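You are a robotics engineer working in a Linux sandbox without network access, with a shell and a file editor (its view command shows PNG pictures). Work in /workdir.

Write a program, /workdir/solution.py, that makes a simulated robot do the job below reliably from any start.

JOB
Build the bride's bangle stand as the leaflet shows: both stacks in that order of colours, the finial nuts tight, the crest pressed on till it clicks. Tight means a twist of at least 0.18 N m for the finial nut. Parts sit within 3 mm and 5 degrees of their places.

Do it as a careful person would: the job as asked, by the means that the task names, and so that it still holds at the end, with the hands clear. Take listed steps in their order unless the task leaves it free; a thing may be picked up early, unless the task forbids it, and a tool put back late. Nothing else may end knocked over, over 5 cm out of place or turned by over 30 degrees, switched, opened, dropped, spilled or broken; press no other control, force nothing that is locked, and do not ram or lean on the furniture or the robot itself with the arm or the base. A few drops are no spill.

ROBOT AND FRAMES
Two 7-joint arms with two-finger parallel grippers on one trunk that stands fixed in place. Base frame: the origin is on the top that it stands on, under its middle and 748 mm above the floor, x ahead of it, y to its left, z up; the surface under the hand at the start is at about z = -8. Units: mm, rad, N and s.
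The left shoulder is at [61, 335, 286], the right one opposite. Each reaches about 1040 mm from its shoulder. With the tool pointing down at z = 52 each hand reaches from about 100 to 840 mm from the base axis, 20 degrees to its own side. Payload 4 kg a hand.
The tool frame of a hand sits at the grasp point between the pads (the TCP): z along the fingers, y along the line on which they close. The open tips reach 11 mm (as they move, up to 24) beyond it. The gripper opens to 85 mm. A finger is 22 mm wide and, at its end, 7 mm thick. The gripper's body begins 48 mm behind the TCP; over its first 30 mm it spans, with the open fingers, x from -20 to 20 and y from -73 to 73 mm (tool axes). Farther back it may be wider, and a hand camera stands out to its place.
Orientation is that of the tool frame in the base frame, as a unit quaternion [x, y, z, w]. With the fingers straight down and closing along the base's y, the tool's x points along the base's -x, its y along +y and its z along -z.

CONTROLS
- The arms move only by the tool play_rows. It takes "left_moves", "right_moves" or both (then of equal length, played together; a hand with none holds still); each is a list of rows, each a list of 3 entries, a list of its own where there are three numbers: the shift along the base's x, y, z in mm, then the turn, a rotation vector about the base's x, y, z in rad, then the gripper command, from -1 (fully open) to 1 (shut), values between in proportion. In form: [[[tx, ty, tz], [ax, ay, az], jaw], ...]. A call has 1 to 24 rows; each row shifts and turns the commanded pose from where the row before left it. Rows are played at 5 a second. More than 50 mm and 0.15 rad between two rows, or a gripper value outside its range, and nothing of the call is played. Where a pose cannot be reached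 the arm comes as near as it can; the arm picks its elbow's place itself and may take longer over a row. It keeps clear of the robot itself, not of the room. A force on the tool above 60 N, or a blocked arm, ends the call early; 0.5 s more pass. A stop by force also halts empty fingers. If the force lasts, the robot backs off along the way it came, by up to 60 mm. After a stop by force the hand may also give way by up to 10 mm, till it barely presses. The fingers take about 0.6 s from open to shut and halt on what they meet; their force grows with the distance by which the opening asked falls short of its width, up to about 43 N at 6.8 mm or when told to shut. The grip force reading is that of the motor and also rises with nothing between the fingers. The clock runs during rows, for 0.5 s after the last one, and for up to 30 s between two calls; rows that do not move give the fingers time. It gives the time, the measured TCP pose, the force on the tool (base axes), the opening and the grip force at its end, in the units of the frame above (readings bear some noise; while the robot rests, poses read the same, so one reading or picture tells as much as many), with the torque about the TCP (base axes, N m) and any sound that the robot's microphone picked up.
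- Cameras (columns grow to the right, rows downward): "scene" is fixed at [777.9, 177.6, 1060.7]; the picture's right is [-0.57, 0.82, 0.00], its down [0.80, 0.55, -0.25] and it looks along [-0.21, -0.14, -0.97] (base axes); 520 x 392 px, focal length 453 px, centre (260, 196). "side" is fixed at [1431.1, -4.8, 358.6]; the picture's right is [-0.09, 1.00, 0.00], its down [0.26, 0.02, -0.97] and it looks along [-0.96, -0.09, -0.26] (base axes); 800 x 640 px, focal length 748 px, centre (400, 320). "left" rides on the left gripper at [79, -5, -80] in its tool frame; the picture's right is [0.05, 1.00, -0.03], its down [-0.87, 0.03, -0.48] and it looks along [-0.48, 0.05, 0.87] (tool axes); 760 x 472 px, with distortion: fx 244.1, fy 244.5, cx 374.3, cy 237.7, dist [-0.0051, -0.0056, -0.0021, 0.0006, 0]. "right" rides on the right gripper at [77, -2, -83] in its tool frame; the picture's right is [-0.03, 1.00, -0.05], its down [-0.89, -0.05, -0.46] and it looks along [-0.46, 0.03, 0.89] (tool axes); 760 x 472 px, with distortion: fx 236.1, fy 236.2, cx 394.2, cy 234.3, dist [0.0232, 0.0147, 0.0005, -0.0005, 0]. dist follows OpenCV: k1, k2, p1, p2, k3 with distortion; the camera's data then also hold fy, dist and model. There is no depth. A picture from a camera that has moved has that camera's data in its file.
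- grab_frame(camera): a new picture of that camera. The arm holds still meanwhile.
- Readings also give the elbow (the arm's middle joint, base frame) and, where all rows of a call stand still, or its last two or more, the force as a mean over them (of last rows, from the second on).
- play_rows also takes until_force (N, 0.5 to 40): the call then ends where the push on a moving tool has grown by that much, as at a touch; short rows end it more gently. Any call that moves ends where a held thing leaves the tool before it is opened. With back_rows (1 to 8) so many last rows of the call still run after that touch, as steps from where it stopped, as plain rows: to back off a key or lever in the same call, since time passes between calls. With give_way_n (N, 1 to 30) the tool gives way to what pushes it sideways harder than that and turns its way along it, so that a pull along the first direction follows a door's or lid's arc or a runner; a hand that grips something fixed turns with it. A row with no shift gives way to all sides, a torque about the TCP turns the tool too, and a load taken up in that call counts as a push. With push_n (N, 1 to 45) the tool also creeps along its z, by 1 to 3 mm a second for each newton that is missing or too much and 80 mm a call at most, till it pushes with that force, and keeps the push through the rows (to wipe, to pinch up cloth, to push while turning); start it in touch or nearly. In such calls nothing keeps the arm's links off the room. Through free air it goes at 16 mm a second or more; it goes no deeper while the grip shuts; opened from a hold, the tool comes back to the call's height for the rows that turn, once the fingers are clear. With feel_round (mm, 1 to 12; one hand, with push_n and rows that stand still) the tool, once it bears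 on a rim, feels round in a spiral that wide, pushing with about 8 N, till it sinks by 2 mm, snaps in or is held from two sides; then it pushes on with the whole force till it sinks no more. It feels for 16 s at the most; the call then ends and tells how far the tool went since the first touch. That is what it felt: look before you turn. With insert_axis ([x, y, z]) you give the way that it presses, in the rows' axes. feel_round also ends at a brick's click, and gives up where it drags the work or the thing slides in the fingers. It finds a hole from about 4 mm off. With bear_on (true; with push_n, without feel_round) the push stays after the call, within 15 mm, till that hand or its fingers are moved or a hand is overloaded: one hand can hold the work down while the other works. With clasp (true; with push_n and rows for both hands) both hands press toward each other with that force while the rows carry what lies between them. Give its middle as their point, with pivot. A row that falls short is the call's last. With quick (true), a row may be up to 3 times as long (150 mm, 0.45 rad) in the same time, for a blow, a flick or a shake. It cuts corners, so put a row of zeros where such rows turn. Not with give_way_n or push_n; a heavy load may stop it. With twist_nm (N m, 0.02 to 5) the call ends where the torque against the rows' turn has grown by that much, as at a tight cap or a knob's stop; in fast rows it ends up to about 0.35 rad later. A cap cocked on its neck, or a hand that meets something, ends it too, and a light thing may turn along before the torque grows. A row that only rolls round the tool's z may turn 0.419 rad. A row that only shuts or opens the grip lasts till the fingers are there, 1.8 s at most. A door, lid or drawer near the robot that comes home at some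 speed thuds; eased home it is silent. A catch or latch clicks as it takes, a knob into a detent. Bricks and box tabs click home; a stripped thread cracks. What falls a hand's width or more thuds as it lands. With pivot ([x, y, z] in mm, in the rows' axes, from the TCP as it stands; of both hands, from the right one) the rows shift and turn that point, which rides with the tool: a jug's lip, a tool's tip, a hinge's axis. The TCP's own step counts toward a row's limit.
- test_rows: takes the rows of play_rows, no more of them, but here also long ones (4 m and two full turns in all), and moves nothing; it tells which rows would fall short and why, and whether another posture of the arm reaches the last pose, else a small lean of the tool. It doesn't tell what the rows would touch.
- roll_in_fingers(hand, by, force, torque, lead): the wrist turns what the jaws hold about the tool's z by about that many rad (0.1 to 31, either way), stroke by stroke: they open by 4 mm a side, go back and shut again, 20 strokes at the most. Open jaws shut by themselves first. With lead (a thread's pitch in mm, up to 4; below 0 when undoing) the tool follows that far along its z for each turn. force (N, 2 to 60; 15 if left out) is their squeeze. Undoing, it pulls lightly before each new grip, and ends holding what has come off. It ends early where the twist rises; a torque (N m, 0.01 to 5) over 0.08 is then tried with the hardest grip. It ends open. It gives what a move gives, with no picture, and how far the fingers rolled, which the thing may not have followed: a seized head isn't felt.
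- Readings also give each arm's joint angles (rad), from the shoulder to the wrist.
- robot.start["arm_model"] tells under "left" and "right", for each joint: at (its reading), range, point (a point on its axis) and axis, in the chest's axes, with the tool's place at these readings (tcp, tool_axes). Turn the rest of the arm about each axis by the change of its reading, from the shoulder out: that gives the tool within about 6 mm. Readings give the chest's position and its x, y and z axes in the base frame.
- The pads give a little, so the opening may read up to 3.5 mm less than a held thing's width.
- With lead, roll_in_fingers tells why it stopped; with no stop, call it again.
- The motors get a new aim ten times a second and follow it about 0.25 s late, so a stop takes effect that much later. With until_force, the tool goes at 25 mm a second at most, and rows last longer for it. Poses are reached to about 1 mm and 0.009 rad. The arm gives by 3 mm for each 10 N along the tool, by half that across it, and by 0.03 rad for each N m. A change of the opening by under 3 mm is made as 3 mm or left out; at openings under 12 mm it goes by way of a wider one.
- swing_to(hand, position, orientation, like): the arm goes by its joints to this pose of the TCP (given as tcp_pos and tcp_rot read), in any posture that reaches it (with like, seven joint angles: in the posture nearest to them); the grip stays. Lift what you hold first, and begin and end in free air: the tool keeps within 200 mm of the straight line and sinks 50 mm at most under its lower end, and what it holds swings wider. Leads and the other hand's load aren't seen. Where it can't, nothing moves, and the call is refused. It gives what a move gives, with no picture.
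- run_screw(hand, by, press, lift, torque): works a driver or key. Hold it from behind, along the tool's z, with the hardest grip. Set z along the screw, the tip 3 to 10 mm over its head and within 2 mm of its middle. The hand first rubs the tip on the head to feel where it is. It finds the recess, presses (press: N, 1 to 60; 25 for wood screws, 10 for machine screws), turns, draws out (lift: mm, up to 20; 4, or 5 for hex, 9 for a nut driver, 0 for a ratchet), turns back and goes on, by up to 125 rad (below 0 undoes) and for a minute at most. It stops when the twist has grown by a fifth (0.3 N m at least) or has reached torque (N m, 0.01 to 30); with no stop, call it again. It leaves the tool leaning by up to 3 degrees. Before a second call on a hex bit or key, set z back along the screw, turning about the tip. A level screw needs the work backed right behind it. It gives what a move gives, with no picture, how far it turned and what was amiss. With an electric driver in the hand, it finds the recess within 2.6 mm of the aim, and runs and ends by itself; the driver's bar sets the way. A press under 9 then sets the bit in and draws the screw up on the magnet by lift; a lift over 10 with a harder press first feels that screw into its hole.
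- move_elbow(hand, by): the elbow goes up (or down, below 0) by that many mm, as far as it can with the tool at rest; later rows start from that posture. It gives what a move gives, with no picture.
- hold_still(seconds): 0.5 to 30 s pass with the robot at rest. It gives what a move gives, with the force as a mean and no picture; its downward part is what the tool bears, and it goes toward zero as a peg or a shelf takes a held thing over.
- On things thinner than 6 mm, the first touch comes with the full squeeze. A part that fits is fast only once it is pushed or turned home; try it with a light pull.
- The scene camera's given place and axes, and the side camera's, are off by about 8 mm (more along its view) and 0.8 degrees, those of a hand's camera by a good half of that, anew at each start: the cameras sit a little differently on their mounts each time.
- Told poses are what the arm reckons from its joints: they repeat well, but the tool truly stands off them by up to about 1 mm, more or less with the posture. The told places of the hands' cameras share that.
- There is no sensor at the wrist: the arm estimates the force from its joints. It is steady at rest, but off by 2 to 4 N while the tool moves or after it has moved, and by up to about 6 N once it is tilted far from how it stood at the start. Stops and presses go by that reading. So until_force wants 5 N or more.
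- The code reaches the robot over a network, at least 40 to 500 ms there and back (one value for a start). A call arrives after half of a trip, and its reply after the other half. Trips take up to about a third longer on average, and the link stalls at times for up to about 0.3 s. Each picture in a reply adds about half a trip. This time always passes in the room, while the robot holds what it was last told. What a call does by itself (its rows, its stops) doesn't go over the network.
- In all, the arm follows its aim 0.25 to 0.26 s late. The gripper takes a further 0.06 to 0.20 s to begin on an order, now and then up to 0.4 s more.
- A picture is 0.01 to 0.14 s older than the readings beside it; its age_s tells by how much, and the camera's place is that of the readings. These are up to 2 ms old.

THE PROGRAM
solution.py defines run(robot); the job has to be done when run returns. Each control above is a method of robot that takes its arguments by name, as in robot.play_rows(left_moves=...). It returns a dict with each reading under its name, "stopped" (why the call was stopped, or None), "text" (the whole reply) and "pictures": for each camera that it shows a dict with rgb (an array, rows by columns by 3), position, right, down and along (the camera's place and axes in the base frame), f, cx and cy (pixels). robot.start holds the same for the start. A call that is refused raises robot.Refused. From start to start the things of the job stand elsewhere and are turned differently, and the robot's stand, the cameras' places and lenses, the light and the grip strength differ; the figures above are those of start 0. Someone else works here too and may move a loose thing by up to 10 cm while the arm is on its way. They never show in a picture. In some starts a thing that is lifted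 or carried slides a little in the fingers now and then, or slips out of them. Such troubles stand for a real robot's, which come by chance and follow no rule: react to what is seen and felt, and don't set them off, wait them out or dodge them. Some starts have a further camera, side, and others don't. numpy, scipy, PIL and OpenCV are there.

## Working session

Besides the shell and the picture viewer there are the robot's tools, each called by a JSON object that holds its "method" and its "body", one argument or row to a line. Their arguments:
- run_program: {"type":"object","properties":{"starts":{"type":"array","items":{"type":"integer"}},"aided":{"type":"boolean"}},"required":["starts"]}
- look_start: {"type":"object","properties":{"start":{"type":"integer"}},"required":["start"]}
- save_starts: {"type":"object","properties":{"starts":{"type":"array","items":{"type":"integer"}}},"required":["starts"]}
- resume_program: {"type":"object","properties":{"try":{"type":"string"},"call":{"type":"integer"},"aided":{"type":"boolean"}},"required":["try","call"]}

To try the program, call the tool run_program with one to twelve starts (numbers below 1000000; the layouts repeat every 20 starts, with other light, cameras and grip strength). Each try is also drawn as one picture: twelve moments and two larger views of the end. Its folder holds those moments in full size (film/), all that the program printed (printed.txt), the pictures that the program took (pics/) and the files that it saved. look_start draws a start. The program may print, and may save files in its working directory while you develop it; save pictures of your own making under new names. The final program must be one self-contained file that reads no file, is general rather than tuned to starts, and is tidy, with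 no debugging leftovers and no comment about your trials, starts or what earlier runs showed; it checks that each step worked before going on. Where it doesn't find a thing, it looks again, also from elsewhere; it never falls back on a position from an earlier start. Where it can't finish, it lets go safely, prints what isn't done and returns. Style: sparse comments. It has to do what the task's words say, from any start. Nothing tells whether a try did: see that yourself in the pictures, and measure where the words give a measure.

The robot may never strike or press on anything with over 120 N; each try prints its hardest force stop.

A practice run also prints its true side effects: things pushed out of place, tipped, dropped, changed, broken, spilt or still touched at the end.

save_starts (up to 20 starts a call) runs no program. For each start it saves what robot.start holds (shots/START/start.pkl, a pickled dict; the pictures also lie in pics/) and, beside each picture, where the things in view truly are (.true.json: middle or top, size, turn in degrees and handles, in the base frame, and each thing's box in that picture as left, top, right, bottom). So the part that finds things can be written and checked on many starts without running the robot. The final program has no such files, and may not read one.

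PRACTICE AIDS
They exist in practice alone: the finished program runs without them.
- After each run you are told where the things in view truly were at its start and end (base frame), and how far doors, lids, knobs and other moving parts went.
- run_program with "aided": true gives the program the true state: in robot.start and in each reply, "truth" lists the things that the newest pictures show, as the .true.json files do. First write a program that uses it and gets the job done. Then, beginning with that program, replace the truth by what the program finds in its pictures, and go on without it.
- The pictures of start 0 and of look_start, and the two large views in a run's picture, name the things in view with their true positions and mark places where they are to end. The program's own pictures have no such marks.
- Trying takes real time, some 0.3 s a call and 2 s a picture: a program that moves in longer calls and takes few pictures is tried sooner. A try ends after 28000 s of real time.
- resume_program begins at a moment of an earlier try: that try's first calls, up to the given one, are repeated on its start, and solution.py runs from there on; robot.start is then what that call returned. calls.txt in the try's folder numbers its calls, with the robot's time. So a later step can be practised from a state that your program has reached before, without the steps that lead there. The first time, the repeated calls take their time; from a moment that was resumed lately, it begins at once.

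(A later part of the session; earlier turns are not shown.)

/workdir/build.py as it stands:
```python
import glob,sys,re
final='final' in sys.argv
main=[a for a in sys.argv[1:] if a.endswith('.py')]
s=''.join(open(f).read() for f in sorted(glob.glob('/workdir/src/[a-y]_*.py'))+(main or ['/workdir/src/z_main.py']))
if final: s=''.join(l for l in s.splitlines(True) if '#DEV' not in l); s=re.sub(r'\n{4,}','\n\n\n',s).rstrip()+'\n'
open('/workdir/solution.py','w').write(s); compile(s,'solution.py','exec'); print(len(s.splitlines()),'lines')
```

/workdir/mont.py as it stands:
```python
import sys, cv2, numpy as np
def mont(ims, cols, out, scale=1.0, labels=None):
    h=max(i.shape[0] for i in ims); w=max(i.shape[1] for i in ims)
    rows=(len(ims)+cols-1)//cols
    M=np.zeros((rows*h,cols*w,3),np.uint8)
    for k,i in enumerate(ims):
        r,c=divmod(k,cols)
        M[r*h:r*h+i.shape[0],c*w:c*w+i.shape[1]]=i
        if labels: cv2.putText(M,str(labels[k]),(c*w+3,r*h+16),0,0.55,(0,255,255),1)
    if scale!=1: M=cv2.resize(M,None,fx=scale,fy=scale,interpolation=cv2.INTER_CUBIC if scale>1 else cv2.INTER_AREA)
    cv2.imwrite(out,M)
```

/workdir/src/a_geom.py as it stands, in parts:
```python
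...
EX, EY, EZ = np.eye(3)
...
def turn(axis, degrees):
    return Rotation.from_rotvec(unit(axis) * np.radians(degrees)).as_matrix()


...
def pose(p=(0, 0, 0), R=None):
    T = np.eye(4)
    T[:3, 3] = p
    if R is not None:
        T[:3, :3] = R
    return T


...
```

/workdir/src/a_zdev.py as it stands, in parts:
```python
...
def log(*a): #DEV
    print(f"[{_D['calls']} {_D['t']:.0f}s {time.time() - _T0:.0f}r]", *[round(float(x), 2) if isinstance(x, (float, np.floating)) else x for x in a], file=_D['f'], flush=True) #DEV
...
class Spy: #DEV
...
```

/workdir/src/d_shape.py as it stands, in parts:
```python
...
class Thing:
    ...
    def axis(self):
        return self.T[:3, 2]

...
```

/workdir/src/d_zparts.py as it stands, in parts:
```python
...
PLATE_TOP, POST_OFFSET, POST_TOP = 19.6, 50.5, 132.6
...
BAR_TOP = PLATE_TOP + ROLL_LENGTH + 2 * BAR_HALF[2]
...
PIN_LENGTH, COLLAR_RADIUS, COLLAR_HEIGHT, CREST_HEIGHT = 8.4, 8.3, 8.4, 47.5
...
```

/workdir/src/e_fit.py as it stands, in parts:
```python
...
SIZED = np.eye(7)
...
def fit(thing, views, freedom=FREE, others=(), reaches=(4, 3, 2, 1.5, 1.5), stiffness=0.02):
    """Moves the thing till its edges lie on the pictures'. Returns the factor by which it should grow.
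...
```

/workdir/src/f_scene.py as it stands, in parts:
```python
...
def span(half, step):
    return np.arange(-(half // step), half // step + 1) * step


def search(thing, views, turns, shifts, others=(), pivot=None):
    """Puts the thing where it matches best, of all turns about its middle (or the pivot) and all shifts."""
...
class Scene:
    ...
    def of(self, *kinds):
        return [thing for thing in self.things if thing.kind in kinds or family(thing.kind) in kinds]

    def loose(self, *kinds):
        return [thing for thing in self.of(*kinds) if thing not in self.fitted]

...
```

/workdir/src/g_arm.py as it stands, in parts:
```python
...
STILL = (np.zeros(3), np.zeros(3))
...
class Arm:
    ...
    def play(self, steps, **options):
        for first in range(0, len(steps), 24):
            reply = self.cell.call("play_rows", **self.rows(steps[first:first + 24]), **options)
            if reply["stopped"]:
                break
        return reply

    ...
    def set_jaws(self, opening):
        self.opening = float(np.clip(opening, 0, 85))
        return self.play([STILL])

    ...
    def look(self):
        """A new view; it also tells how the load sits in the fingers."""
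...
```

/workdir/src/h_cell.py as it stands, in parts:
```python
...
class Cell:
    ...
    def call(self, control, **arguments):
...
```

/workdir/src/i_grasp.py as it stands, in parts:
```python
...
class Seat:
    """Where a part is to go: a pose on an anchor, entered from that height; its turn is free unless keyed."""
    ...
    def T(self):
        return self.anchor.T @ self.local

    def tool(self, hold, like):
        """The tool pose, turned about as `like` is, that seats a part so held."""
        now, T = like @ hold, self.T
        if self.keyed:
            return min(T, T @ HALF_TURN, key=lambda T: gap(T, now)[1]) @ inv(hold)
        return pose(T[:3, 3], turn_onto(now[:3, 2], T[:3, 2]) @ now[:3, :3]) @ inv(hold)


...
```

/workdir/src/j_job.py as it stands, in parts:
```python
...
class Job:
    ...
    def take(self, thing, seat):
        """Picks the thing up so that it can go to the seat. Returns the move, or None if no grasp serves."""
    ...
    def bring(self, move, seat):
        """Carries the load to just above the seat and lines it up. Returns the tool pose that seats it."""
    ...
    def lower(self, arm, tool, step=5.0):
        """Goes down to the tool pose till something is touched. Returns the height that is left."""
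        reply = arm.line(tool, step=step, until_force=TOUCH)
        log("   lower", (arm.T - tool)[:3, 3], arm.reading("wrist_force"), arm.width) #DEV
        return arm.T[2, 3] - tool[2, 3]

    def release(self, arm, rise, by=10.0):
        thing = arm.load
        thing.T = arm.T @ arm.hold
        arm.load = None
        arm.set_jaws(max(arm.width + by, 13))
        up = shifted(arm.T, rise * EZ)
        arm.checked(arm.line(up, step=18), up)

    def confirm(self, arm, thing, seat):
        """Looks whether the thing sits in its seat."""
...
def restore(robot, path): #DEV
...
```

{"method": "resume_program", "body": {
  "try": "006_start22",
  "call": 297,
  "aided": true
}}

```text
start 22: the program ran to its end; ended at 426 s after 47 calls; force stops 0; side effects: the hand isn't clear of bs bar; picture: runs/008_start22/film.png
truly, at the start (base frame, mm): bangle stand base middle [499.0, -107.0, 59.0], turned 165.0 degrees; velvet roll middle [409.0, -415.0, 47.0], turned -150.0 degrees; bridal kada middle [523.0, -388.0, 8.0], turned 120.0 degrees; bridal bangle middle [541.0, -315.0, 7.0], turned -142.0 degrees; bridal bangle middle [700.0, 213.0, 6.0], turned 18.0 degrees; bridal bangle middle [632.0, -328.0, 6.0], turned 11.0 degrees; bridal bangle middle [574.0, 176.0, 7.0], turned -128.0 degrees; bridal kada middle [593.0, -400.0, 8.0], turned -110.0 degrees; velvet roll middle [371.0, 234.0, 39.0], turned 92.0 degrees; bridal kada middle [497.0, 109.0, 8.0], turned 20.0 degrees; bridal bangle middle [567.0, -491.0, 7.0], turned -28.0 degrees; bridal bangle middle [589.0, 251.0, 6.0], turned -147.0 degrees; bridal bangle middle [651.0, 134.0, 6.0], turned 65.0 degrees; bridal bangle middle [648.0, 21.0, 4.0], turned 160.0 degrees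; bridal kada middle [497.0, -454.0, 8.0], turned 58.0 degrees; cross bar middle [506.0, 271.0, 12.0], turned -103.0 degrees
truly, at the end (base frame, mm): bangle stand base middle [498.0, -106.0, 59.0], turned 164.0 degrees; velvet roll middle [449.0, -92.0, 58.0], turned -45.0 degrees; bridal kada middle [449.0, -92.0, 20.0], turned 164.0 degrees; bridal bangle middle [547.0, -120.0, 35.0], turned -128.0 degrees; bridal bangle middle [700.0, 213.0, 6.0], turned 18.0 degrees; bridal bangle middle [632.0, -328.0, 6.0], turned 11.0 degrees; bridal bangle middle [574.0, 176.0, 7.0], turned -128.0 degrees; bridal kada middle [593.0, -400.0, 8.0], turned -110.0 degrees; velvet roll middle [547.0, -120.0, 58.0], turned -174.0 degrees; bridal kada middle [546.0, -119.0, 20.0], turned -52.0 degrees; bridal bangle middle [567.0, -491.0, 7.0], turned -28.0 degrees; bridal bangle middle [589.0, 251.0, 6.0], turned -147.0 degrees; bridal bangle middle [651.0, 134.0, 6.0], turned 65.0 degrees; bridal bangle middle [449.0, -93.0, 35.0], turned 98.0 degrees; bridal kada middle [497.0, -454.0, 8.0], turned 58.0 degrees; cross bar middle [498.0, -106.0, 110.0], turned -16.0 degrees
```

```bash
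cd /workdir && grep -v "glide\|swing dq" runs/008_start22/log.txt | cut -c1-260 | sed 's/right_//g'
```

```text
[297 0s 1r]    plan nut right cost 1.49 slack 15.0 take [509.42  18.69  22.67] [-0.94 -0.34 -0.  ] 0.26 leave 0.0 q [ 0.66  0.83  0.    1.34  0.01  0.97 -1.89] [ 0.55  0.48 -0.    1.68  0.    0.99 -1.78]
[302 367s 5r]   seen nut [509.27  18.96   9.19] [-0.01 -0.04  1.  ] q 0.54 foot -0.06 [0.37 0.76 4.5 ] 0.96 2
[302 367s 5r]    plan nut right cost 1.4 slack 15.0 take [509.15  18.5   21.14] [-0.87 -0.5  -0.03] 2.24 leave 0.0 q [ 0.65  0.81  0.    1.39 -0.03  0.91 -1.68] [ 0.55  0.48  0.    1.68  0.    0.99 -1.6 ]
[306 373s 9r]    grip nut 24.77 25.1 43.5 [ 0.55 -0.7   0.16] [-2.2  0.6  2.6]
[311 377s 15r]    hold nut 0.53 [-0.44  0.1  -0.43] [-0.3  -1.03 -0.  ] 0.54 [-0.64  0.1  -0.31] [-0.32 -1.01 -0.  ] 
[313 378s 17r]    hold nut 0.48 [0.21 0.02 0.17] [-0.3   0.27 -0.01] 0.46 [ 0.75  0.05 -0.27] [-0.28  0.   -0.02] 
[313 378s 17r]    base 0.46 [-0.18  0.18 -0.06] 0.22
[315 380s 19r] == checkpoint 9
[316 382s 25r]    STOP play_rows stopped in row 7 (right hand): the force on the tool changed by as much as was asked; the commanded pose now lies on the row's line, as far along as the tool got
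[316 382s 25r]    lower [-0.24 -0.06  4.97] [-1.2  1.   2.9] 24.8
[316 382s 25r] left 4.97
[317 382s 26r]    hold nut 0.5 [ 0.33 -0.01  0.2 ] [-0.12 -0.77 -0.  ] 0.55 [10.17  0.2  -6.34] [ -0.02 -21.59  -0.02] SLID
[318 388s 54r] spin 3.1 -3.71 [-0.84 -0.06  4.17] -3.06 ft_torque: [-0.34, -0.05, 0.0] | right hand out of reach, approached as far as the arm can: row 18 (row 18: joint 6, 7 at its end (1 is at the shoulder); short by 1.0 mm and 0.07 rad) | right joints
[318 388s 54r] tot -3.71
[320 394s 59r] spin -3.1 3.18 [-0.54  0.64  4.57] -0.21 mean force: [-0.47, 1.23, 0.13] | ft_torque: [-0.09, -0.02, -0.04] | right joints allow a turn about the tool's z of: [2.967, -5.061]
[323 398s 75r]    STOP play_rows stopped in row 14 (right hand): the torque grew by the amount asked; the commanded pose is now the measured one
[323 398s 75r] spin 3.1 -4.56 [-0.54  0.94  4.07] -1.82 ft_torque: [-0.02, -0.2, 0.01] | right joints allow a turn about the tool's z of: [1.222, -6.283] | stopped in row 14 (right hand): the torque grew by the amount asked; the commanded pose is now the
[323 398s 75r] tot -8.27
[327 402s 80r] spin -1 -1.0 [-0.24  0.44  3.97] -0.88 mean force: [-0.2, 1.14, 0.8] | ft_torque: [-0.2, -0.02, -0.02] | right joints allow a turn about the tool's z of: [2.269, -5.934]
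[328 403s 83r] == checkpoint 10
[329 405s 88r] spin 0.04 0.04 [-0.34  0.24  3.87] -0.91 mean force: [-2.04, 2.4, -0.13] | ft_torque: [-0.12, 0.11, 0.03] | right joints allow a turn about the tool's z of: [2.269, -5.934]
[330 406s 94r] spin 0.04 0.04 [-0.24  0.24  3.87] -0.95 mean force: [-5.27, 1.91, 2.1] | ft_torque: [-0.12, -0.1, 0.0] | right joints allow a turn about the tool's z of: [2.269, -5.934]
[331 408s 100r] spin 0.04 0.04 [-0.24  0.24  3.87] -0.99 mean force: [-2.73, 2.59, 1.06] | ft_torque: [-0.21, 0.24, 0.05] | right joints allow a turn about the tool's z of: [2.269, -5.934]
[332 410s 105r] spin 0.04 0.04 [-0.04  0.04  3.87] -1.02 mean force: [-6.4, 1.98, 0.77] | ft_torque: [0.09, -0.18, 0.06] | right joints allow a turn about the tool's z of: [2.094, -5.934]
[333 411s 111r] spin 0.04 0.05 [ 0.06 -0.06  3.87] -1.07 mean force: [-4.81, 2.71, 1.97] | ft_torque: [-0.17, -0.12, -0.03] | right joints allow a turn about the tool's z of: [2.094, -6.109]
[334 413s 118r] spin 0.04 0.04 [ 0.06 -0.06  3.87] -1.1 mean force: [-3.89, 3.9, 1.28] | ft_torque: [-0.45, 0.03, 0.0] | right joints allow a turn about the tool's z of: [2.094, -6.109]
[335 414s 124r] spin 0.04 0.04 [ 0.06 -0.06  3.77] -1.14 mean force: [-6.17, 2.73, 0.42] | ft_torque: [-0.35, -0.29, -0.06] | right joints allow a turn about the tool's z of: [2.094, -6.109]
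[336 416s 129r] spin 0.04 0.04 [ 0.16 -0.06  3.77] -1.18 mean force: [-6.24, 1.03, 1.1] | ft_torque: [-0.12, -0.32, -0.01] | right joints allow a turn about the tool's z of: [1.92, -6.109]
[337 418s 135r] spin 0.04 0.04 [ 0.16 -0.16  3.77] -1.21 mean force: [-2.77, 5.32, 0.65] | ft_torque: [-0.36, -0.05, -0.07] | right joints allow a turn about the tool's z of: [1.92, -6.283]
[338 419s 141r] spin 0.04 0.04 [ 0.06 -0.16  3.77] -1.24 mean force: [-2.11, 4.4, 1.75] | ft_torque: [-0.22, 0.01, -0.07] | right joints allow a turn about the tool's z of: [1.92, -6.283]
[339 421s 147r] spin 0.04 0.04 [ 0.16 -0.16  3.77] -1.28 mean force: [-6.2, 2.58, 1.82] | ft_torque: [-0.14, -0.19, -0.1] | right joints allow a turn about the tool's z of: [1.92, -6.283]
[340 422s 152r] spin 0.04 0.04 [ 0.06 -0.16  3.77] -1.32 mean force: [-0.11, 0.74, 0.62] | ft_torque: [-0.11, 0.18, -0.06] | right joints allow a turn about the tool's z of: [1.745, -6.283]
[341 424s 157r] spin 0.04 0.04 [ 0.06 -0.06  3.77] -1.36 mean force: [-4.04, -0.3, 0.62] | ft_torque: [-0.24, -0.06, -0.07] | right joints allow a turn about the tool's z of: [1.745, -6.283]
[342 425s 163r] spin 0.04 0.04 [0.06 0.04 3.77] -1.4 mean force: [-2.64, -1.13, 0.7] | ft_torque: [-0.13, 0.1, -0.02] | right joints allow a turn about the tool's z of: [1.745, -6.283]
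```

```bash
cd /workdir && cat > exp/e5.py <<'E'
def short(r): return ' | '.join(l for l in r['text'].splitlines() if not l.startswith(('left_','chest','right_joint a','right joints','right_elbow','right_tcp','right_wrist','right_width','right_grip','t:')))
def run(robot):
    job=restore(Spy(robot),'/workdir/runs/007_start22/ck_10_320.pkl'); c=job.cell; S=c.scene; _D['calls']=326
    try:
        arm=c.active; arm.load=None; arm.opening=38; tool=arm.T; bar=S.of('bar')[0]
        def yaw(T): return np.arctan2(T[1,0],T[0,0])
        def see():
            v=arm.look(); search(bar,[v],[turn(EZ,a) for a in span(6,.5)],np.zeros((1,3)),pivot=tool[:3,3]); fit(bar,[v],SIZED[[0,1,5]]); return round(np.degrees(yaw(bar.T)),1), round(bar.quality,2)
        def spin(a,step,**k):
            n=int(abs(a)/step)+1
            r=arm.play([(np.zeros(3),-EZ*a/n)]*n+[STILL]*2,**k)
            log('spin',a,round(np.degrees(yaw(arm.T)),1),(arm.T-tool)[:3,3],short(r),*see()); return r
        log(*see()); spin(-.6,.14); arm.set_jaws(10)
        for k in range(6): spin(0.07,0.03)
        arm.set_jaws(36); spin(-.6,.14); arm.set_jaws(10); spin(0,1,push_n=18)
        for k in range(14):
            if 'crack' in spin(0.07,0.03,push_n=18)['text']: break
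        arm.set_jaws(36); spin(0,1)
    except Exception: log(traceback.format_exc()); print(traceback.format_exc()[-400:])
E
python3 build.py exp/e5.py
```

```text
2215 lines
```

{"method": "resume_program", "body": {
  "try": "007_start22",
  "call": 326,
  "aided": true
}}

```text
start 22: the program ran to its end; ended at 437 s after 53 calls; force stops 0; side effects: bs base is still touched; picture: runs/009_start22/film.png
truly, at the start (base frame, mm): bangle stand base middle [499.0, -107.0, 59.0], turned 165.0 degrees; velvet roll middle [409.0, -415.0, 47.0], turned -150.0 degrees; bridal kada middle [523.0, -388.0, 8.0], turned 120.0 degrees; bridal bangle middle [541.0, -315.0, 7.0], turned -142.0 degrees; bridal bangle middle [700.0, 213.0, 6.0], turned 18.0 degrees; bridal bangle middle [632.0, -328.0, 6.0], turned 11.0 degrees; bridal bangle middle [574.0, 176.0, 7.0], turned -128.0 degrees; bridal kada middle [593.0, -400.0, 8.0], turned -110.0 degrees; velvet roll middle [371.0, 234.0, 39.0], turned 92.0 degrees; bridal kada middle [497.0, 109.0, 8.0], turned 20.0 degrees; bridal bangle middle [567.0, -491.0, 7.0], turned -28.0 degrees; bridal bangle middle [589.0, 251.0, 6.0], turned -147.0 degrees; bridal bangle middle [651.0, 134.0, 6.0], turned 65.0 degrees; bridal bangle middle [648.0, 21.0, 4.0], turned 160.0 degrees; bridal kada middle [497.0, -454.0, 8.0], turned 58.0 degrees; cross bar middle [506.0, 271.0, 12.0], turned -103.0 degrees
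truly, at the end (base frame, mm): bangle stand base middle [485.0, -108.0, 59.0], turned 168.0 degrees; velvet roll middle [434.0, -97.0, 58.0], turned -41.0 degrees; bridal kada middle [434.0, -97.0, 20.0], turned 168.0 degrees; bridal bangle middle [534.0, -118.0, 35.0], turned -125.0 degrees; bridal bangle middle [700.0, 213.0, 6.0], turned 18.0 degrees; bridal bangle middle [632.0, -328.0, 6.0], turned 11.0 degrees; bridal bangle middle [574.0, 176.0, 7.0], turned -128.0 degrees; bridal kada middle [593.0, -400.0, 8.0], turned -110.0 degrees; velvet roll middle [534.0, -118.0, 58.0], turned -171.0 degrees; bridal kada middle [533.0, -118.0, 20.0], turned -48.0 degrees; bridal bangle middle [567.0, -491.0, 7.0], turned -28.0 degrees; bridal bangle middle [589.0, 251.0, 6.0], turned -147.0 degrees; bridal bangle middle [651.0, 134.0, 6.0], turned 65.0 degrees; bridal bangle middle [435.0, -98.0, 35.0], turned 102.0 degrees; bridal kada middle [497.0, -454.0, 8.0], turned 58.0 degrees; cross bar middle [484.0, -108.0, 110.0], turned -12.0 degrees
```

```bash
cd /workdir && grep -v "glide\|swing dq" runs/009_start22/log.txt | cut -c1-260 | sed 's/right_//g'
```

```text
[327 0s 21r] 164.4 0.54
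[329 393s 23r] spin -0.6 -26.2 [0.2 0.1 0.2] mean force: [-1.87, 1.02, -0.96] | ft_torque: [-0.15, -0.17, -0.18] 164.6 0.52
[332 396s 26r] spin 0.07 -30.0 [ 0.4 -0.4  0. ] mean force: [-2.94, 0.48, 1.21] | ft_torque: [-0.06, -0.39, -0.23] 164.5 0.52
[334 398s 27r] spin 0.07 -34.3 [ 0.3 -0.2  0.8] mean force: [-0.91, 1.09, 0.81] | ft_torque: [-0.22, -0.12, -0.17] 164.5 0.53
[336 400s 28r] spin 0.07 -38.1 [ 0.4 -0.1  0.4] mean force: [-1.73, 0.91, 2.2] | ft_torque: [0.0, -0.19, -0.15] 164.4 0.55
[338 401s 30r] spin 0.07 -41.9 [ 0.1  0.4 -0.3] mean force: [-0.67, 2.52, 0.09] | ft_torque: [-0.32, 0.0, -0.09] 164.3 0.52
[340 403s 32r] spin 0.07 -46.0 [0.4 0.1 0.2] mean force: [-1.01, -0.15, -1.11] | ft_torque: [0.03, -0.01, -0.02] 164.4 0.51
[342 405s 33r] spin 0.07 -50.3 [0.4 0.1 0. ] mean force: [-1.05, 0.49, -1.08] | ft_torque: [-0.14, 0.04, 0.08] 164.3 0.51
[345 408s 36r] spin -0.6 -15.9 [ 0.2  0.  -0.1] mean force: [-1.07, 1.15, 0.56] | ft_torque: [-0.05, -0.1, 0.02] 164.7 0.52
[348 410s 41r] spin 0 -15.9 [ 0.4  0.1 -2.2] mean force: [-2.79, -0.51, 14.7] | ft_torque: [-0.31, 0.35, 0.05] 164.8 0.48
[350 412s 52r] spin 0.07 -19.8 [ 1.3  0.1 -2.2] mean force: [-3.3, -1.48, 15.75] | ft_torque: [-0.4, 0.03, 0.09] 164.8 0.48
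[352 414s 63r] spin 0.07 -23.8 [ 1.8 -0.1 -2.2] mean force: [-4.99, -3.02, 19.12] | ft_torque: [-0.44, -0.14, 0.07] 164.6 0.49
[354 415s 75r] spin 0.07 -27.8 [ 2.4 -0.5 -2.3] mean force: [-1.78, -1.63, 18.3] | ft_torque: [-0.62, -0.09, 0.06] 164.5 0.47
[356 417s 88r] spin 0.07 -32.0 [ 2.9 -0.7 -2.2] mean force: [0.6, -4.25, 19.9] | ft_torque: [-0.25, 0.29, 0.04] 164.4 0.5
[358 419s 103r] spin 0.07 -36.1 [ 3.4 -0.6 -2.3] mean force: [-2.19, -2.68, 17.96] | ft_torque: [-0.39, -0.12, -0.1] 164.4 0.53
[360 420s 117r] spin 0.07 -39.9 [ 3.5 -0.8 -2.3] mean force: [-0.92, -3.75, 17.51] | ft_torque: [-0.28, -0.33, 0.08] 164.3 0.51
[362 422s 129r] spin 0.07 -44.1 [ 3.8 -1.1 -2.3] mean force: [2.3, -3.33, 16.8] | ft_torque: [-0.39, 0.18, 0.07] 164.3 0.51
[364 424s 140r] spin 0.07 -48.2 [ 4.2 -1.5 -2.4] mean force: [-0.26, -4.75, 17.99] | ft_torque: [-0.14, -0.23, 0.13] 164.4 0.53
[366 426s 149r] spin 0.07 -52.1 [ 2.6  1.9 -7.6] mean force: [-2.5, 2.08, 14.2] | ft_torque: [-0.5, -0.4, 0.0] 164.4 0.52
[368 427s 156r] spin 0.07 -55.9 [ 3.1  1.5 -7.7] mean force: [-0.52, 2.88, 18.38] | ft_torque: [-0.6, -0.06, -0.01] 164.5 0.52
[370 429s 163r] spin 0.07 -60.1 [ 3.6  1.  -7.6] mean force: [0.17, -1.36, 17.61] | ft_torque: [0.01, 0.15, 0.07] 164.5 0.52
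[372 431s 170r] spin 0.07 -63.9 [ 4.1  0.6 -7.6] mean force: [0.82, -1.56, 18.54] | ft_torque: [-0.33, 0.08, 0.1] 164.4 0.51
[374 432s 177r] spin 0.07 -68.0 [ 4.   0.  -7.7] mean force: [0.73, -0.05, 15.77] | ft_torque: [-0.62, -0.16, 0.12] 164.4 0.51
[376 434s 184r] spin 0.07 -72.2 [ 4.3 -0.5 -7.8] mean force: [1.95, -1.1, 18.17] | ft_torque: [-0.55, -0.01, 0.03] 164.4 0.49
[379 437s 196r] spin 0 -72.1 [ 4.6 -0.7 -7.8] mean force: [0.38, 2.31, -1.12] | ft_torque: [-0.42, -0.24, 0.02] 160.8 0.19
```

```bash
cd /workdir && tail -12 runs/007_start22/calls.txt | cut -c1-200; echo; sed -n '293,300p;314,332p' runs/009_start22/calls.txt | cut -c1-200; ls runs/009_start22/pics | head -4; python3 - <<'E'
import cv2,glob
from mont import mont
f=sorted(glob.glob('/workdir/runs/009_start22/pics/*.png'))
mont([cv2.imread(f[i])[100:400,200:600] for i in (0,1,5,9,-6,-1)],3,'v/a.png')
E
```

```text
315 381.6 s play_rows
316 382.4 s play_rows
317 383.2 s play_rows
318 383.9 s play_rows
319 385.9 s play_rows
320 386.0 s grab_frame
321 448.6 s roll_in_fingers
322 448.8 s grab_frame
323 507.9 s roll_in_fingers
324 508.0 s grab_frame
325 547.9 s roll_in_fingers
326 548.0 s grab_frame

293 356.9 s play_rows
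294 357.7 s play_rows
295 359.7 s play_rows
296 361.2 s play_rows
297 362.4 s play_rows
298 362.7 s test_rows
299 365.3 s play_rows
300 365.3 s grab_frame
314 378.9 s play_rows
315 379.7 s play_rows
316 380.5 s play_rows
317 381.2 s play_rows
318 382.0 s play_rows
319 384.0 s play_rows
320 384.0 s grab_frame
321 386.5 s roll_in_fingers
322 386.7 s grab_frame
323 388.8 s roll_in_fingers
324 388.8 s grab_frame
325 390.9 s roll_in_fingers
326 391.0 s grab_frame
327 391.2 s grab_frame
328 393.2 s play_rows
329 393.3 s grab_frame
330 394.5 s play_rows
331 396.2 s play_rows
332 396.2 s grab_frame
365_right.json
365_right.png
366_right.json
366_right.png
```

View /workdir/v/a.png

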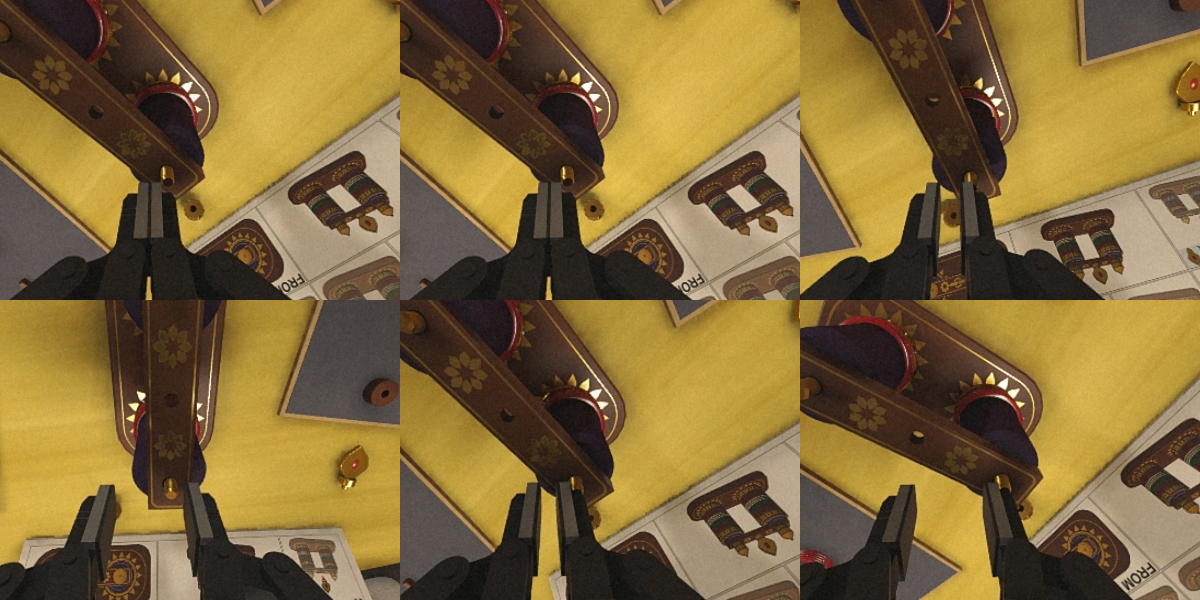

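```bash
cd /workdir && cat > exp/e5.py <<'E'
def short(r): return ' | '.join(l for l in r['text'].splitlines() if not l.startswith(('left_','chest','right_joint a','right joints','right_elbow','right_tcp','right_wrist','right_grip','t:')))
def run(robot):
    job=restore(Spy(robot),'/workdir/runs/006_start22/ck_8_297.pkl'); c=job.cell; S=c.scene
    try:
        nut=max(S.loose('nut'),key=lambda t:t.axis[2])
        seat=job.seat(POST_OFFSET,BAR_TOP,POST_TOP-BAR_TOP)
        nut,move=job.take(nut,seat); arm=move.arm
        tool=job.bring(move,seat)
        log('left',job.lower(arm,tool,2)); arm.look(); arm.load=None; bar=S.of('bar')[0]
        def yaw(T): return np.arctan2(T[1,0],T[0,0])
        def see():
            v=arm.look(); search(bar,[v],[turn(EZ,a) for a in span(6,.5)],np.zeros((1,3)),pivot=tool[:3,3]); fit(bar,[v],SIZED[[0,1,5]]); return round(np.degrees(yaw(bar.T)),1), round(bar.quality,2)
        def spin(a,step,**k):
            n=int(abs(a)/step)+1
            r=arm.play([(np.append((tool-arm.T)[:2,3],0)/n,-EZ*a/n)]*n+[STILL]*2,**k)
            log('spin',a,round(np.degrees(yaw(arm.T)),1),(arm.T-tool)[:3,3],short(r),*see()); return r
        for k in range(4):
            r=c.call('roll_in_fingers',hand=arm.name,by=20,force=15,torque=0.07,lead=1.0); log(short(r)); log(arm.T[:3,3]-tool[:3,3],arm.q,*see())
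            if r['stopped']: break
        arm.opening=38
        spin(-.5,.14); arm.set_jaws(10)
        for k in range(6): spin(0.07,0.03)
        arm.set_jaws(36); spin(-.7,.14); arm.set_jaws(10); spin(0,1,push_n=18)
        for k in range(16):
            if 'crack' in spin(0.07,0.03,push_n=18)['text']: break
        arm.set_jaws(36); spin(0,1)
    except Exception: log(traceback.format_exc()); print(traceback.format_exc()[-400:])
E
python3 build.py exp/e5.py
```

```text
2223 lines
```

{"method": "resume_program", "body": {
  "try": "006_start22",
  "call": 297,
  "aided": true
}}

```text
start 22: the program ran to its end; ended at 611 s after 85 calls; force stops 0; side effects: bs bar is still touched; picture: runs/010_start22/film.png
truly, at the start (base frame, mm): bangle stand base middle [499.0, -107.0, 59.0], turned 165.0 degrees; velvet roll middle [409.0, -415.0, 47.0], turned -150.0 degrees; bridal kada middle [523.0, -388.0, 8.0], turned 120.0 degrees; bridal bangle middle [541.0, -315.0, 7.0], turned -142.0 degrees; bridal bangle middle [700.0, 213.0, 6.0], turned 18.0 degrees; bridal bangle middle [632.0, -328.0, 6.0], turned 11.0 degrees; bridal bangle middle [574.0, 176.0, 7.0], turned -128.0 degrees; bridal kada middle [593.0, -400.0, 8.0], turned -110.0 degrees; velvet roll middle [371.0, 234.0, 39.0], turned 92.0 degrees; bridal kada middle [497.0, 109.0, 8.0], turned 20.0 degrees; bridal bangle middle [567.0, -491.0, 7.0], turned -28.0 degrees; bridal bangle middle [589.0, 251.0, 6.0], turned -147.0 degrees; bridal bangle middle [651.0, 134.0, 6.0], turned 65.0 degrees; bridal bangle middle [648.0, 21.0, 4.0], turned 160.0 degrees; bridal kada middle [497.0, -454.0, 8.0], turned 58.0 degrees; cross bar middle [506.0, 271.0, 12.0], turned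 -103.0 degrees
truly, at the end (base frame, mm): bangle stand base middle [497.0, -108.0, 59.0], turned 158.0 degrees; velvet roll middle [449.0, -89.0, 58.0], turned -52.0 degrees; bridal kada middle [450.0, -88.0, 20.0], turned 157.0 degrees; bridal bangle middle [544.0, -127.0, 35.0], turned -135.0 degrees; bridal bangle middle [700.0, 213.0, 6.0], turned 18.0 degrees; bridal bangle middle [632.0, -328.0, 6.0], turned 11.0 degrees; bridal bangle middle [574.0, 176.0, 7.0], turned -128.0 degrees; bridal kada middle [593.0, -400.0, 8.0], turned -110.0 degrees; velvet roll middle [543.0, -127.0, 58.0], turned 179.0 degrees; bridal kada middle [543.0, -126.0, 20.0], turned -59.0 degrees; bridal bangle middle [567.0, -491.0, 7.0], turned -28.0 degrees; bridal bangle middle [589.0, 251.0, 6.0], turned -147.0 degrees; bridal bangle middle [651.0, 134.0, 6.0], turned 65.0 degrees; bridal bangle middle [450.0, -88.0, 35.0], turned 91.0 degrees; bridal kada middle [497.0, -454.0, 8.0], turned 58.0 degrees; cross bar middle [497.0, -108.0, 110.0], turned -23.0 degrees
```

```bash
cd /workdir && grep -v "glide\|swing dq\|plan\|hold" runs/010_start22/log.txt | cut -c1-260 | sed 's/right_//g'
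```

```text
[302 367s 4r]   seen nut [509.32  19.03   8.94] [-0.01 -0.05  1.  ] q 0.55 foot -0.44 [0.38 0.74 4.49] 0.97 2
[306 373s 9r]    grip nut 24.77 24.5 43.8 [-0.47 -0.52  0.52] [-1.2  1.3  1.2]
[313 378s 17r]    base 0.44 [ 0.12 -0.04 -0.02] 0.12
[319 385s 29r]    STOP play_rows stopped in row 7 (right hand): the force on the tool changed by as much as was asked; the commanded pose now lies on the row's line, as far along as the tool got
[319 385s 29r]    lower [-0.15 -0.32  4.21] [-0.7  0.9  1.6] 24.5
[319 385s 29r] left 4.21
[321 452s 192r] mean force: [-1.19, 0.64, -0.16] | ft_torque: [-0.01, -0.06, -0.08] | width: 37.5 | fingers rolled: 14.835 | strokes: 6
[322 452s 193r] [-0.15 -0.62  1.71] [ 1.17  0.7   1.03  1.75 -0.69  1.1  -3.06] 164.5 0.43
[323 519s 363r] mean force: [-0.85, 2.26, -0.15] | ft_torque: [-0.28, -0.15, 0.06] | width: 37.5 | fingers rolled: 12.566 | strokes: 5
[324 519s 364r] [-1.05  0.08 -0.89] [ 1.19  0.71  1.05  1.76 -0.7   1.09 -3.06] 164.8 0.42
[325 562s 469r]    STOP roll_in_fingers the twist at the wrist rose to the torque asked for
[325 562s 469r] mean force: [-0.88, 1.96, -0.72] | ft_torque: [-0.38, -0.03, -0.05] | width: 37.5 | fingers rolled: 5.323 | strokes: 4 | stopped: the twist at the wrist rose to the torque asked for
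[326 562s 470r] [-1.95 -0.42 -2.19] [ 0.88  0.55  0.52  1.76 -0.35  0.92 -1.66] 165.0 0.46
[328 564s 472r] spin -0.5 -54.3 [-0.15 -0.12 -1.99] mean force: [-1.69, 1.16, -0.39] | ft_torque: [-0.14, -0.16, 0.0] | width: 37.5 165.1 0.5
[331 567s 481r] spin 0.07 -58.0 [-0.05  0.38 -2.09] mean force: [-1.31, -1.02, -0.37] | ft_torque: [0.03, -0.12, 0.12] | width: 23.9 164.3 0.5
[333 569s 488r] spin 0.07 -61.8 [-0.05  0.28 -2.09] mean force: [-2.55, 1.83, 0.38] | ft_torque: [0.14, 0.1, 0.21] | width: 23.9 164.3 0.51
[335 570s 494r] spin 0.07 -65.6 [-0.05  0.28 -2.09] mean force: [-1.97, 3.21, 0.6] | ft_torque: [0.01, 0.17, 0.16] | width: 23.9 164.2 0.49
[337 572s 500r] spin 0.07 -69.6 [ 0.35 -0.32 -2.09] mean force: [-1.63, 3.93, -0.73] | ft_torque: [-0.23, 0.01, 0.21] | width: 24.5 163.6 0.48
[339 574s 506r] spin 0.07 -73.6 [ 0.65 -0.42 -2.19] mean force: [-1.19, 2.47, -0.1] | ft_torque: [-0.3, -0.23, 0.1] | width: 24.5 163.6 0.47
[341 576s 513r] spin 0.07 -77.8 [-0.05 -0.72 -2.19] mean force: [0.16, 1.08, 0.32] | ft_torque: [-0.23, 0.38, 0.33] | width: 24.5 160.0 0.46
[344 579s 518r] spin -0.7 -38.1 [ 0.15  0.38 -1.79] mean force: [-0.39, 0.08, -1.21] | ft_torque: [0.04, 0.2, 0.08] | width: 36.3 159.7 0.51
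[347 581s 524r] spin 0 -38.2 [-0.25  0.28 -1.89] mean force: [-4.91, -2.0, 17.32] | ft_torque: [-0.24, 0.32, 0.12] | width: 24.8 160.1 0.5
[349 583s 530r] spin 0.07 -42.3 [ 0.15 -0.02 -3.29] mean force: [-6.01, -2.46, 16.88] | ft_torque: [0.0, 0.24, 0.07] | width: 24.5 160.0 0.49
[351 584s 535r] spin 0.07 -45.7 [ 0.55 -0.12 -3.99] mean force: [-7.79, -1.16, 17.14] | ft_torque: [-0.42, -0.14, 0.22] | width: 23.9 159.8 0.5
[353 586s 541r] spin 0.07 -49.4 [ 0.05  0.08 -4.79] mean force: [-4.04, -0.44, 17.35] | ft_torque: [-0.35, 0.13, 0.39] | width: 24.5 159.9 0.49
[355 588s 547r] spin 0.07 -53.4 [ 0.25 -0.42 -5.59] mean force: [-3.51, 0.41, 17.64] | ft_torque: [-0.33, 0.07, 0.39] | width: 24.8 159.7 0.47
[357 590s 552r] spin 0.07 -57.8 [ 0.15 -0.12 -6.49] mean force: [-1.27, -1.36, 16.56] | ft_torque: [-0.22, 0.22, 0.18] | width: 24.8 159.8 0.5
[359 591s 561r] spin 0.07 -61.6 [ 0.15 -0.02 -6.79] mean force: [-2.49, -3.24, 18.71] | ft_torque: [-0.08, 0.16, 0.28] | width: 24.8 159.6 0.51
[361 593s 572r] spin 0.07 -65.6 [ 0.25 -0.42 -6.69] mean force: [-3.74, -0.3, 16.32] | ft_torque: [-0.36, -0.02, 0.24] | width: 24.8 159.3 0.49
[363 595s 581r] spin 0.07 -70.0 [ 0.15 -0.42 -6.69] mean force: [-2.64, -3.66, 17.95] | ft_torque: [-0.17, 0.0, 0.39] | width: 24.5 159.1 0.48
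[365 596s 591r] spin 0.07 -74.1 [ 0.25 -0.62 -6.69] mean force: [-4.78, -3.14, 18.51] | ft_torque: [-0.22, -0.03, 0.18] | width: 24.5 159.1 0.46
[367 598s 602r] spin 0.07 -77.9 [ 0.45 -1.02 -6.69] mean force: [-3.84, -4.42, 19.05] | ft_torque: [-0.42, -0.1, 0.21] | width: 23.9 158.9 0.48
[369 600s 612r] spin 0.07 -81.6 [ 0.75  0.08 -6.49] mean force: [-2.04, -4.76, 17.56] | ft_torque: [-0.19, 0.22, 0.42] | width: 23.9 158.2 0.47
[371 602s 622r] spin 0.07 -85.1 [ 0.55  0.88 -6.49] mean force: [-0.7, -6.31, 17.31] | ft_torque: [-0.01, 0.35, 0.65] | width: 24.5 157.2 0.46
[373 603s 632r] spin 0.07 -89.3 [ 0.35  0.18 -6.49] mean force: [-1.82, -2.99, 17.17] | ft_torque: [-0.45, 0.05, 0.57] | width: 24.8 157.3 0.46
[375 605s 642r] spin 0.07 -93.8 [ 0.15 -0.62 -6.49] mean force: [-0.49, -3.33, 17.08] | ft_torque: [-0.4, 0.18, 0.4] | width: 24.8 157.1 0.45
[377 606s 652r] spin 0.07 -97.9 [-0.15 -0.92 -6.59] mean force: [-1.5, -4.75, 18.58] | ft_torque: [-0.7, 0.55, 0.37] | width: 24.8 157.1 0.47
[379 608s 661r] spin 0.07 -102.4 [-0.75 -1.02 -6.59] mean force: [-2.42, -7.03, 17.64] | ft_torque: [-0.21, 0.21, 0.17] | width: 24.8 157.1 0.48
[382 611s 671r] spin 0 -102.7 [-0.25 -0.22 -8.09] mean force: [-5.7, -5.48, 16.86] | ft_torque: [-0.65, -0.27, -0.04] | width: 37.2 157.0 0.46
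```

```bash
cd /workdir && cat > exp/e6.py <<'E'
def short(r): return ' | '.join(l for l in r['text'].splitlines() if not any(k in l for k in ('chest','joint','elbow','tcp','wrist_f','grip','t:')) or 'click' in l)
def run(robot):
    job=restore(Spy(robot),'/workdir/runs/006_start22/ck_8_297.pkl'); c=job.cell; S=c.scene; s=S.size
    try:
        holder=S.of('holder')[0]
        seat=Seat(holder,pose(9.4*s*EZ),PIN_LENGTH*s+7)
        crest,move=job.take(S.of('crest')[0],seat); arm=move.arm; arm.look()
        tool=job.bring(move,seat); arm.look()
        log('left',job.lower(arm,tool,2)); arm.look()
        job.release(arm,50); arm.look()
        seat=job.seat(0,BAR_TOP,PIN_LENGTH,keyed=True)
        crest,move=job.take(crest,seat); arm=move.arm; arm.look()
        tool=job.bring(move,seat); arm.look()
        log('left',job.lower(arm,tool,1.5)); arm.look()
        for f in (8,15,22,30,38,45):
            r=arm.play([STILL]*6,push_n=f); log(f,(arm.T-tool)[:3,3],short(r)); arm.look()
            if 'click' in r['text']: log(r['text'],list(r)); break
        job.release(arm,50); job.confirm(arm,crest,seat)
    except Exception: log(traceback.format_exc()); print(traceback.format_exc()[-400:])
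E
python3 build.py exp/e6.py
```

```text
2215 lines
```

{"method": "resume_program", "body": {
  "try": "006_start22",
  "call": 297,
  "aided": true
}}

```text
start 22: the program ran to its end; ended at 430 s after 61 calls; force stops 0; side effects: the hand isn't clear of bs crest; picture: runs/011_start22/film.png
truly, at the start (base frame, mm): bangle stand base middle [499.0, -107.0, 59.0], turned 165.0 degrees; velvet roll middle [409.0, -415.0, 47.0], turned -150.0 degrees; bridal kada middle [523.0, -388.0, 8.0], turned 120.0 degrees; bridal bangle middle [541.0, -315.0, 7.0], turned -142.0 degrees; bridal bangle middle [700.0, 213.0, 6.0], turned 18.0 degrees; bridal bangle middle [632.0, -328.0, 6.0], turned 11.0 degrees; bridal bangle middle [574.0, 176.0, 7.0], turned -128.0 degrees; bridal kada middle [593.0, -400.0, 8.0], turned -110.0 degrees; velvet roll middle [371.0, 234.0, 39.0], turned 92.0 degrees; bridal kada middle [497.0, 109.0, 8.0], turned 20.0 degrees; bridal bangle middle [567.0, -491.0, 7.0], turned -28.0 degrees; bridal bangle middle [589.0, 251.0, 6.0], turned -147.0 degrees; bridal bangle middle [651.0, 134.0, 6.0], turned 65.0 degrees; bridal bangle middle [648.0, 21.0, 4.0], turned 160.0 degrees; bridal kada middle [497.0, -454.0, 8.0], turned 58.0 degrees; cross bar middle [506.0, 271.0, 12.0], turned -103.0 degrees
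truly, at the end (base frame, mm): bangle stand base middle [498.0, -106.0, 59.0], turned 165.0 degrees; velvet roll middle [449.0, -92.0, 58.0], turned -45.0 degrees; bridal kada middle [449.0, -92.0, 20.0], turned 164.0 degrees; bridal bangle middle [547.0, -119.0, 35.0], turned -128.0 degrees; bridal bangle middle [700.0, 213.0, 6.0], turned 18.0 degrees; bridal bangle middle [632.0, -328.0, 6.0], turned 11.0 degrees; bridal bangle middle [574.0, 176.0, 7.0], turned -128.0 degrees; bridal kada middle [593.0, -400.0, 8.0], turned -110.0 degrees; velvet roll middle [547.0, -119.0, 58.0], turned -174.0 degrees; bridal kada middle [546.0, -119.0, 20.0], turned -52.0 degrees; bridal bangle middle [567.0, -491.0, 7.0], turned -28.0 degrees; bridal bangle middle [589.0, 251.0, 6.0], turned -147.0 degrees; bridal bangle middle [651.0, 134.0, 6.0], turned 65.0 degrees; bridal bangle middle [449.0, -93.0, 35.0], turned 98.0 degrees; bridal kada middle [497.0, -454.0, 8.0], turned 58.0 degrees; cross bar middle [499.0, -105.0, 110.0], turned -15.0 degrees
nt call last):
  File "solution.py", line 2214, in run
    job.release(arm,50); job.confirm(arm,crest,seat)
    ~~~~~~~~~~~^^^^^^^^
  File "solution.py", line 2115, in release
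    arm.checked(arm.line(up, step=18), up)
    ~~~~~~~~~~~^^^^^^^^^^^^^^^^^^^^^^^^^^^
  File "solution.py", line 1637, in checked
    raise NoWay(f"the {self.name} arm fell short")
<run_path>.NoWay: the right arm fell short
```

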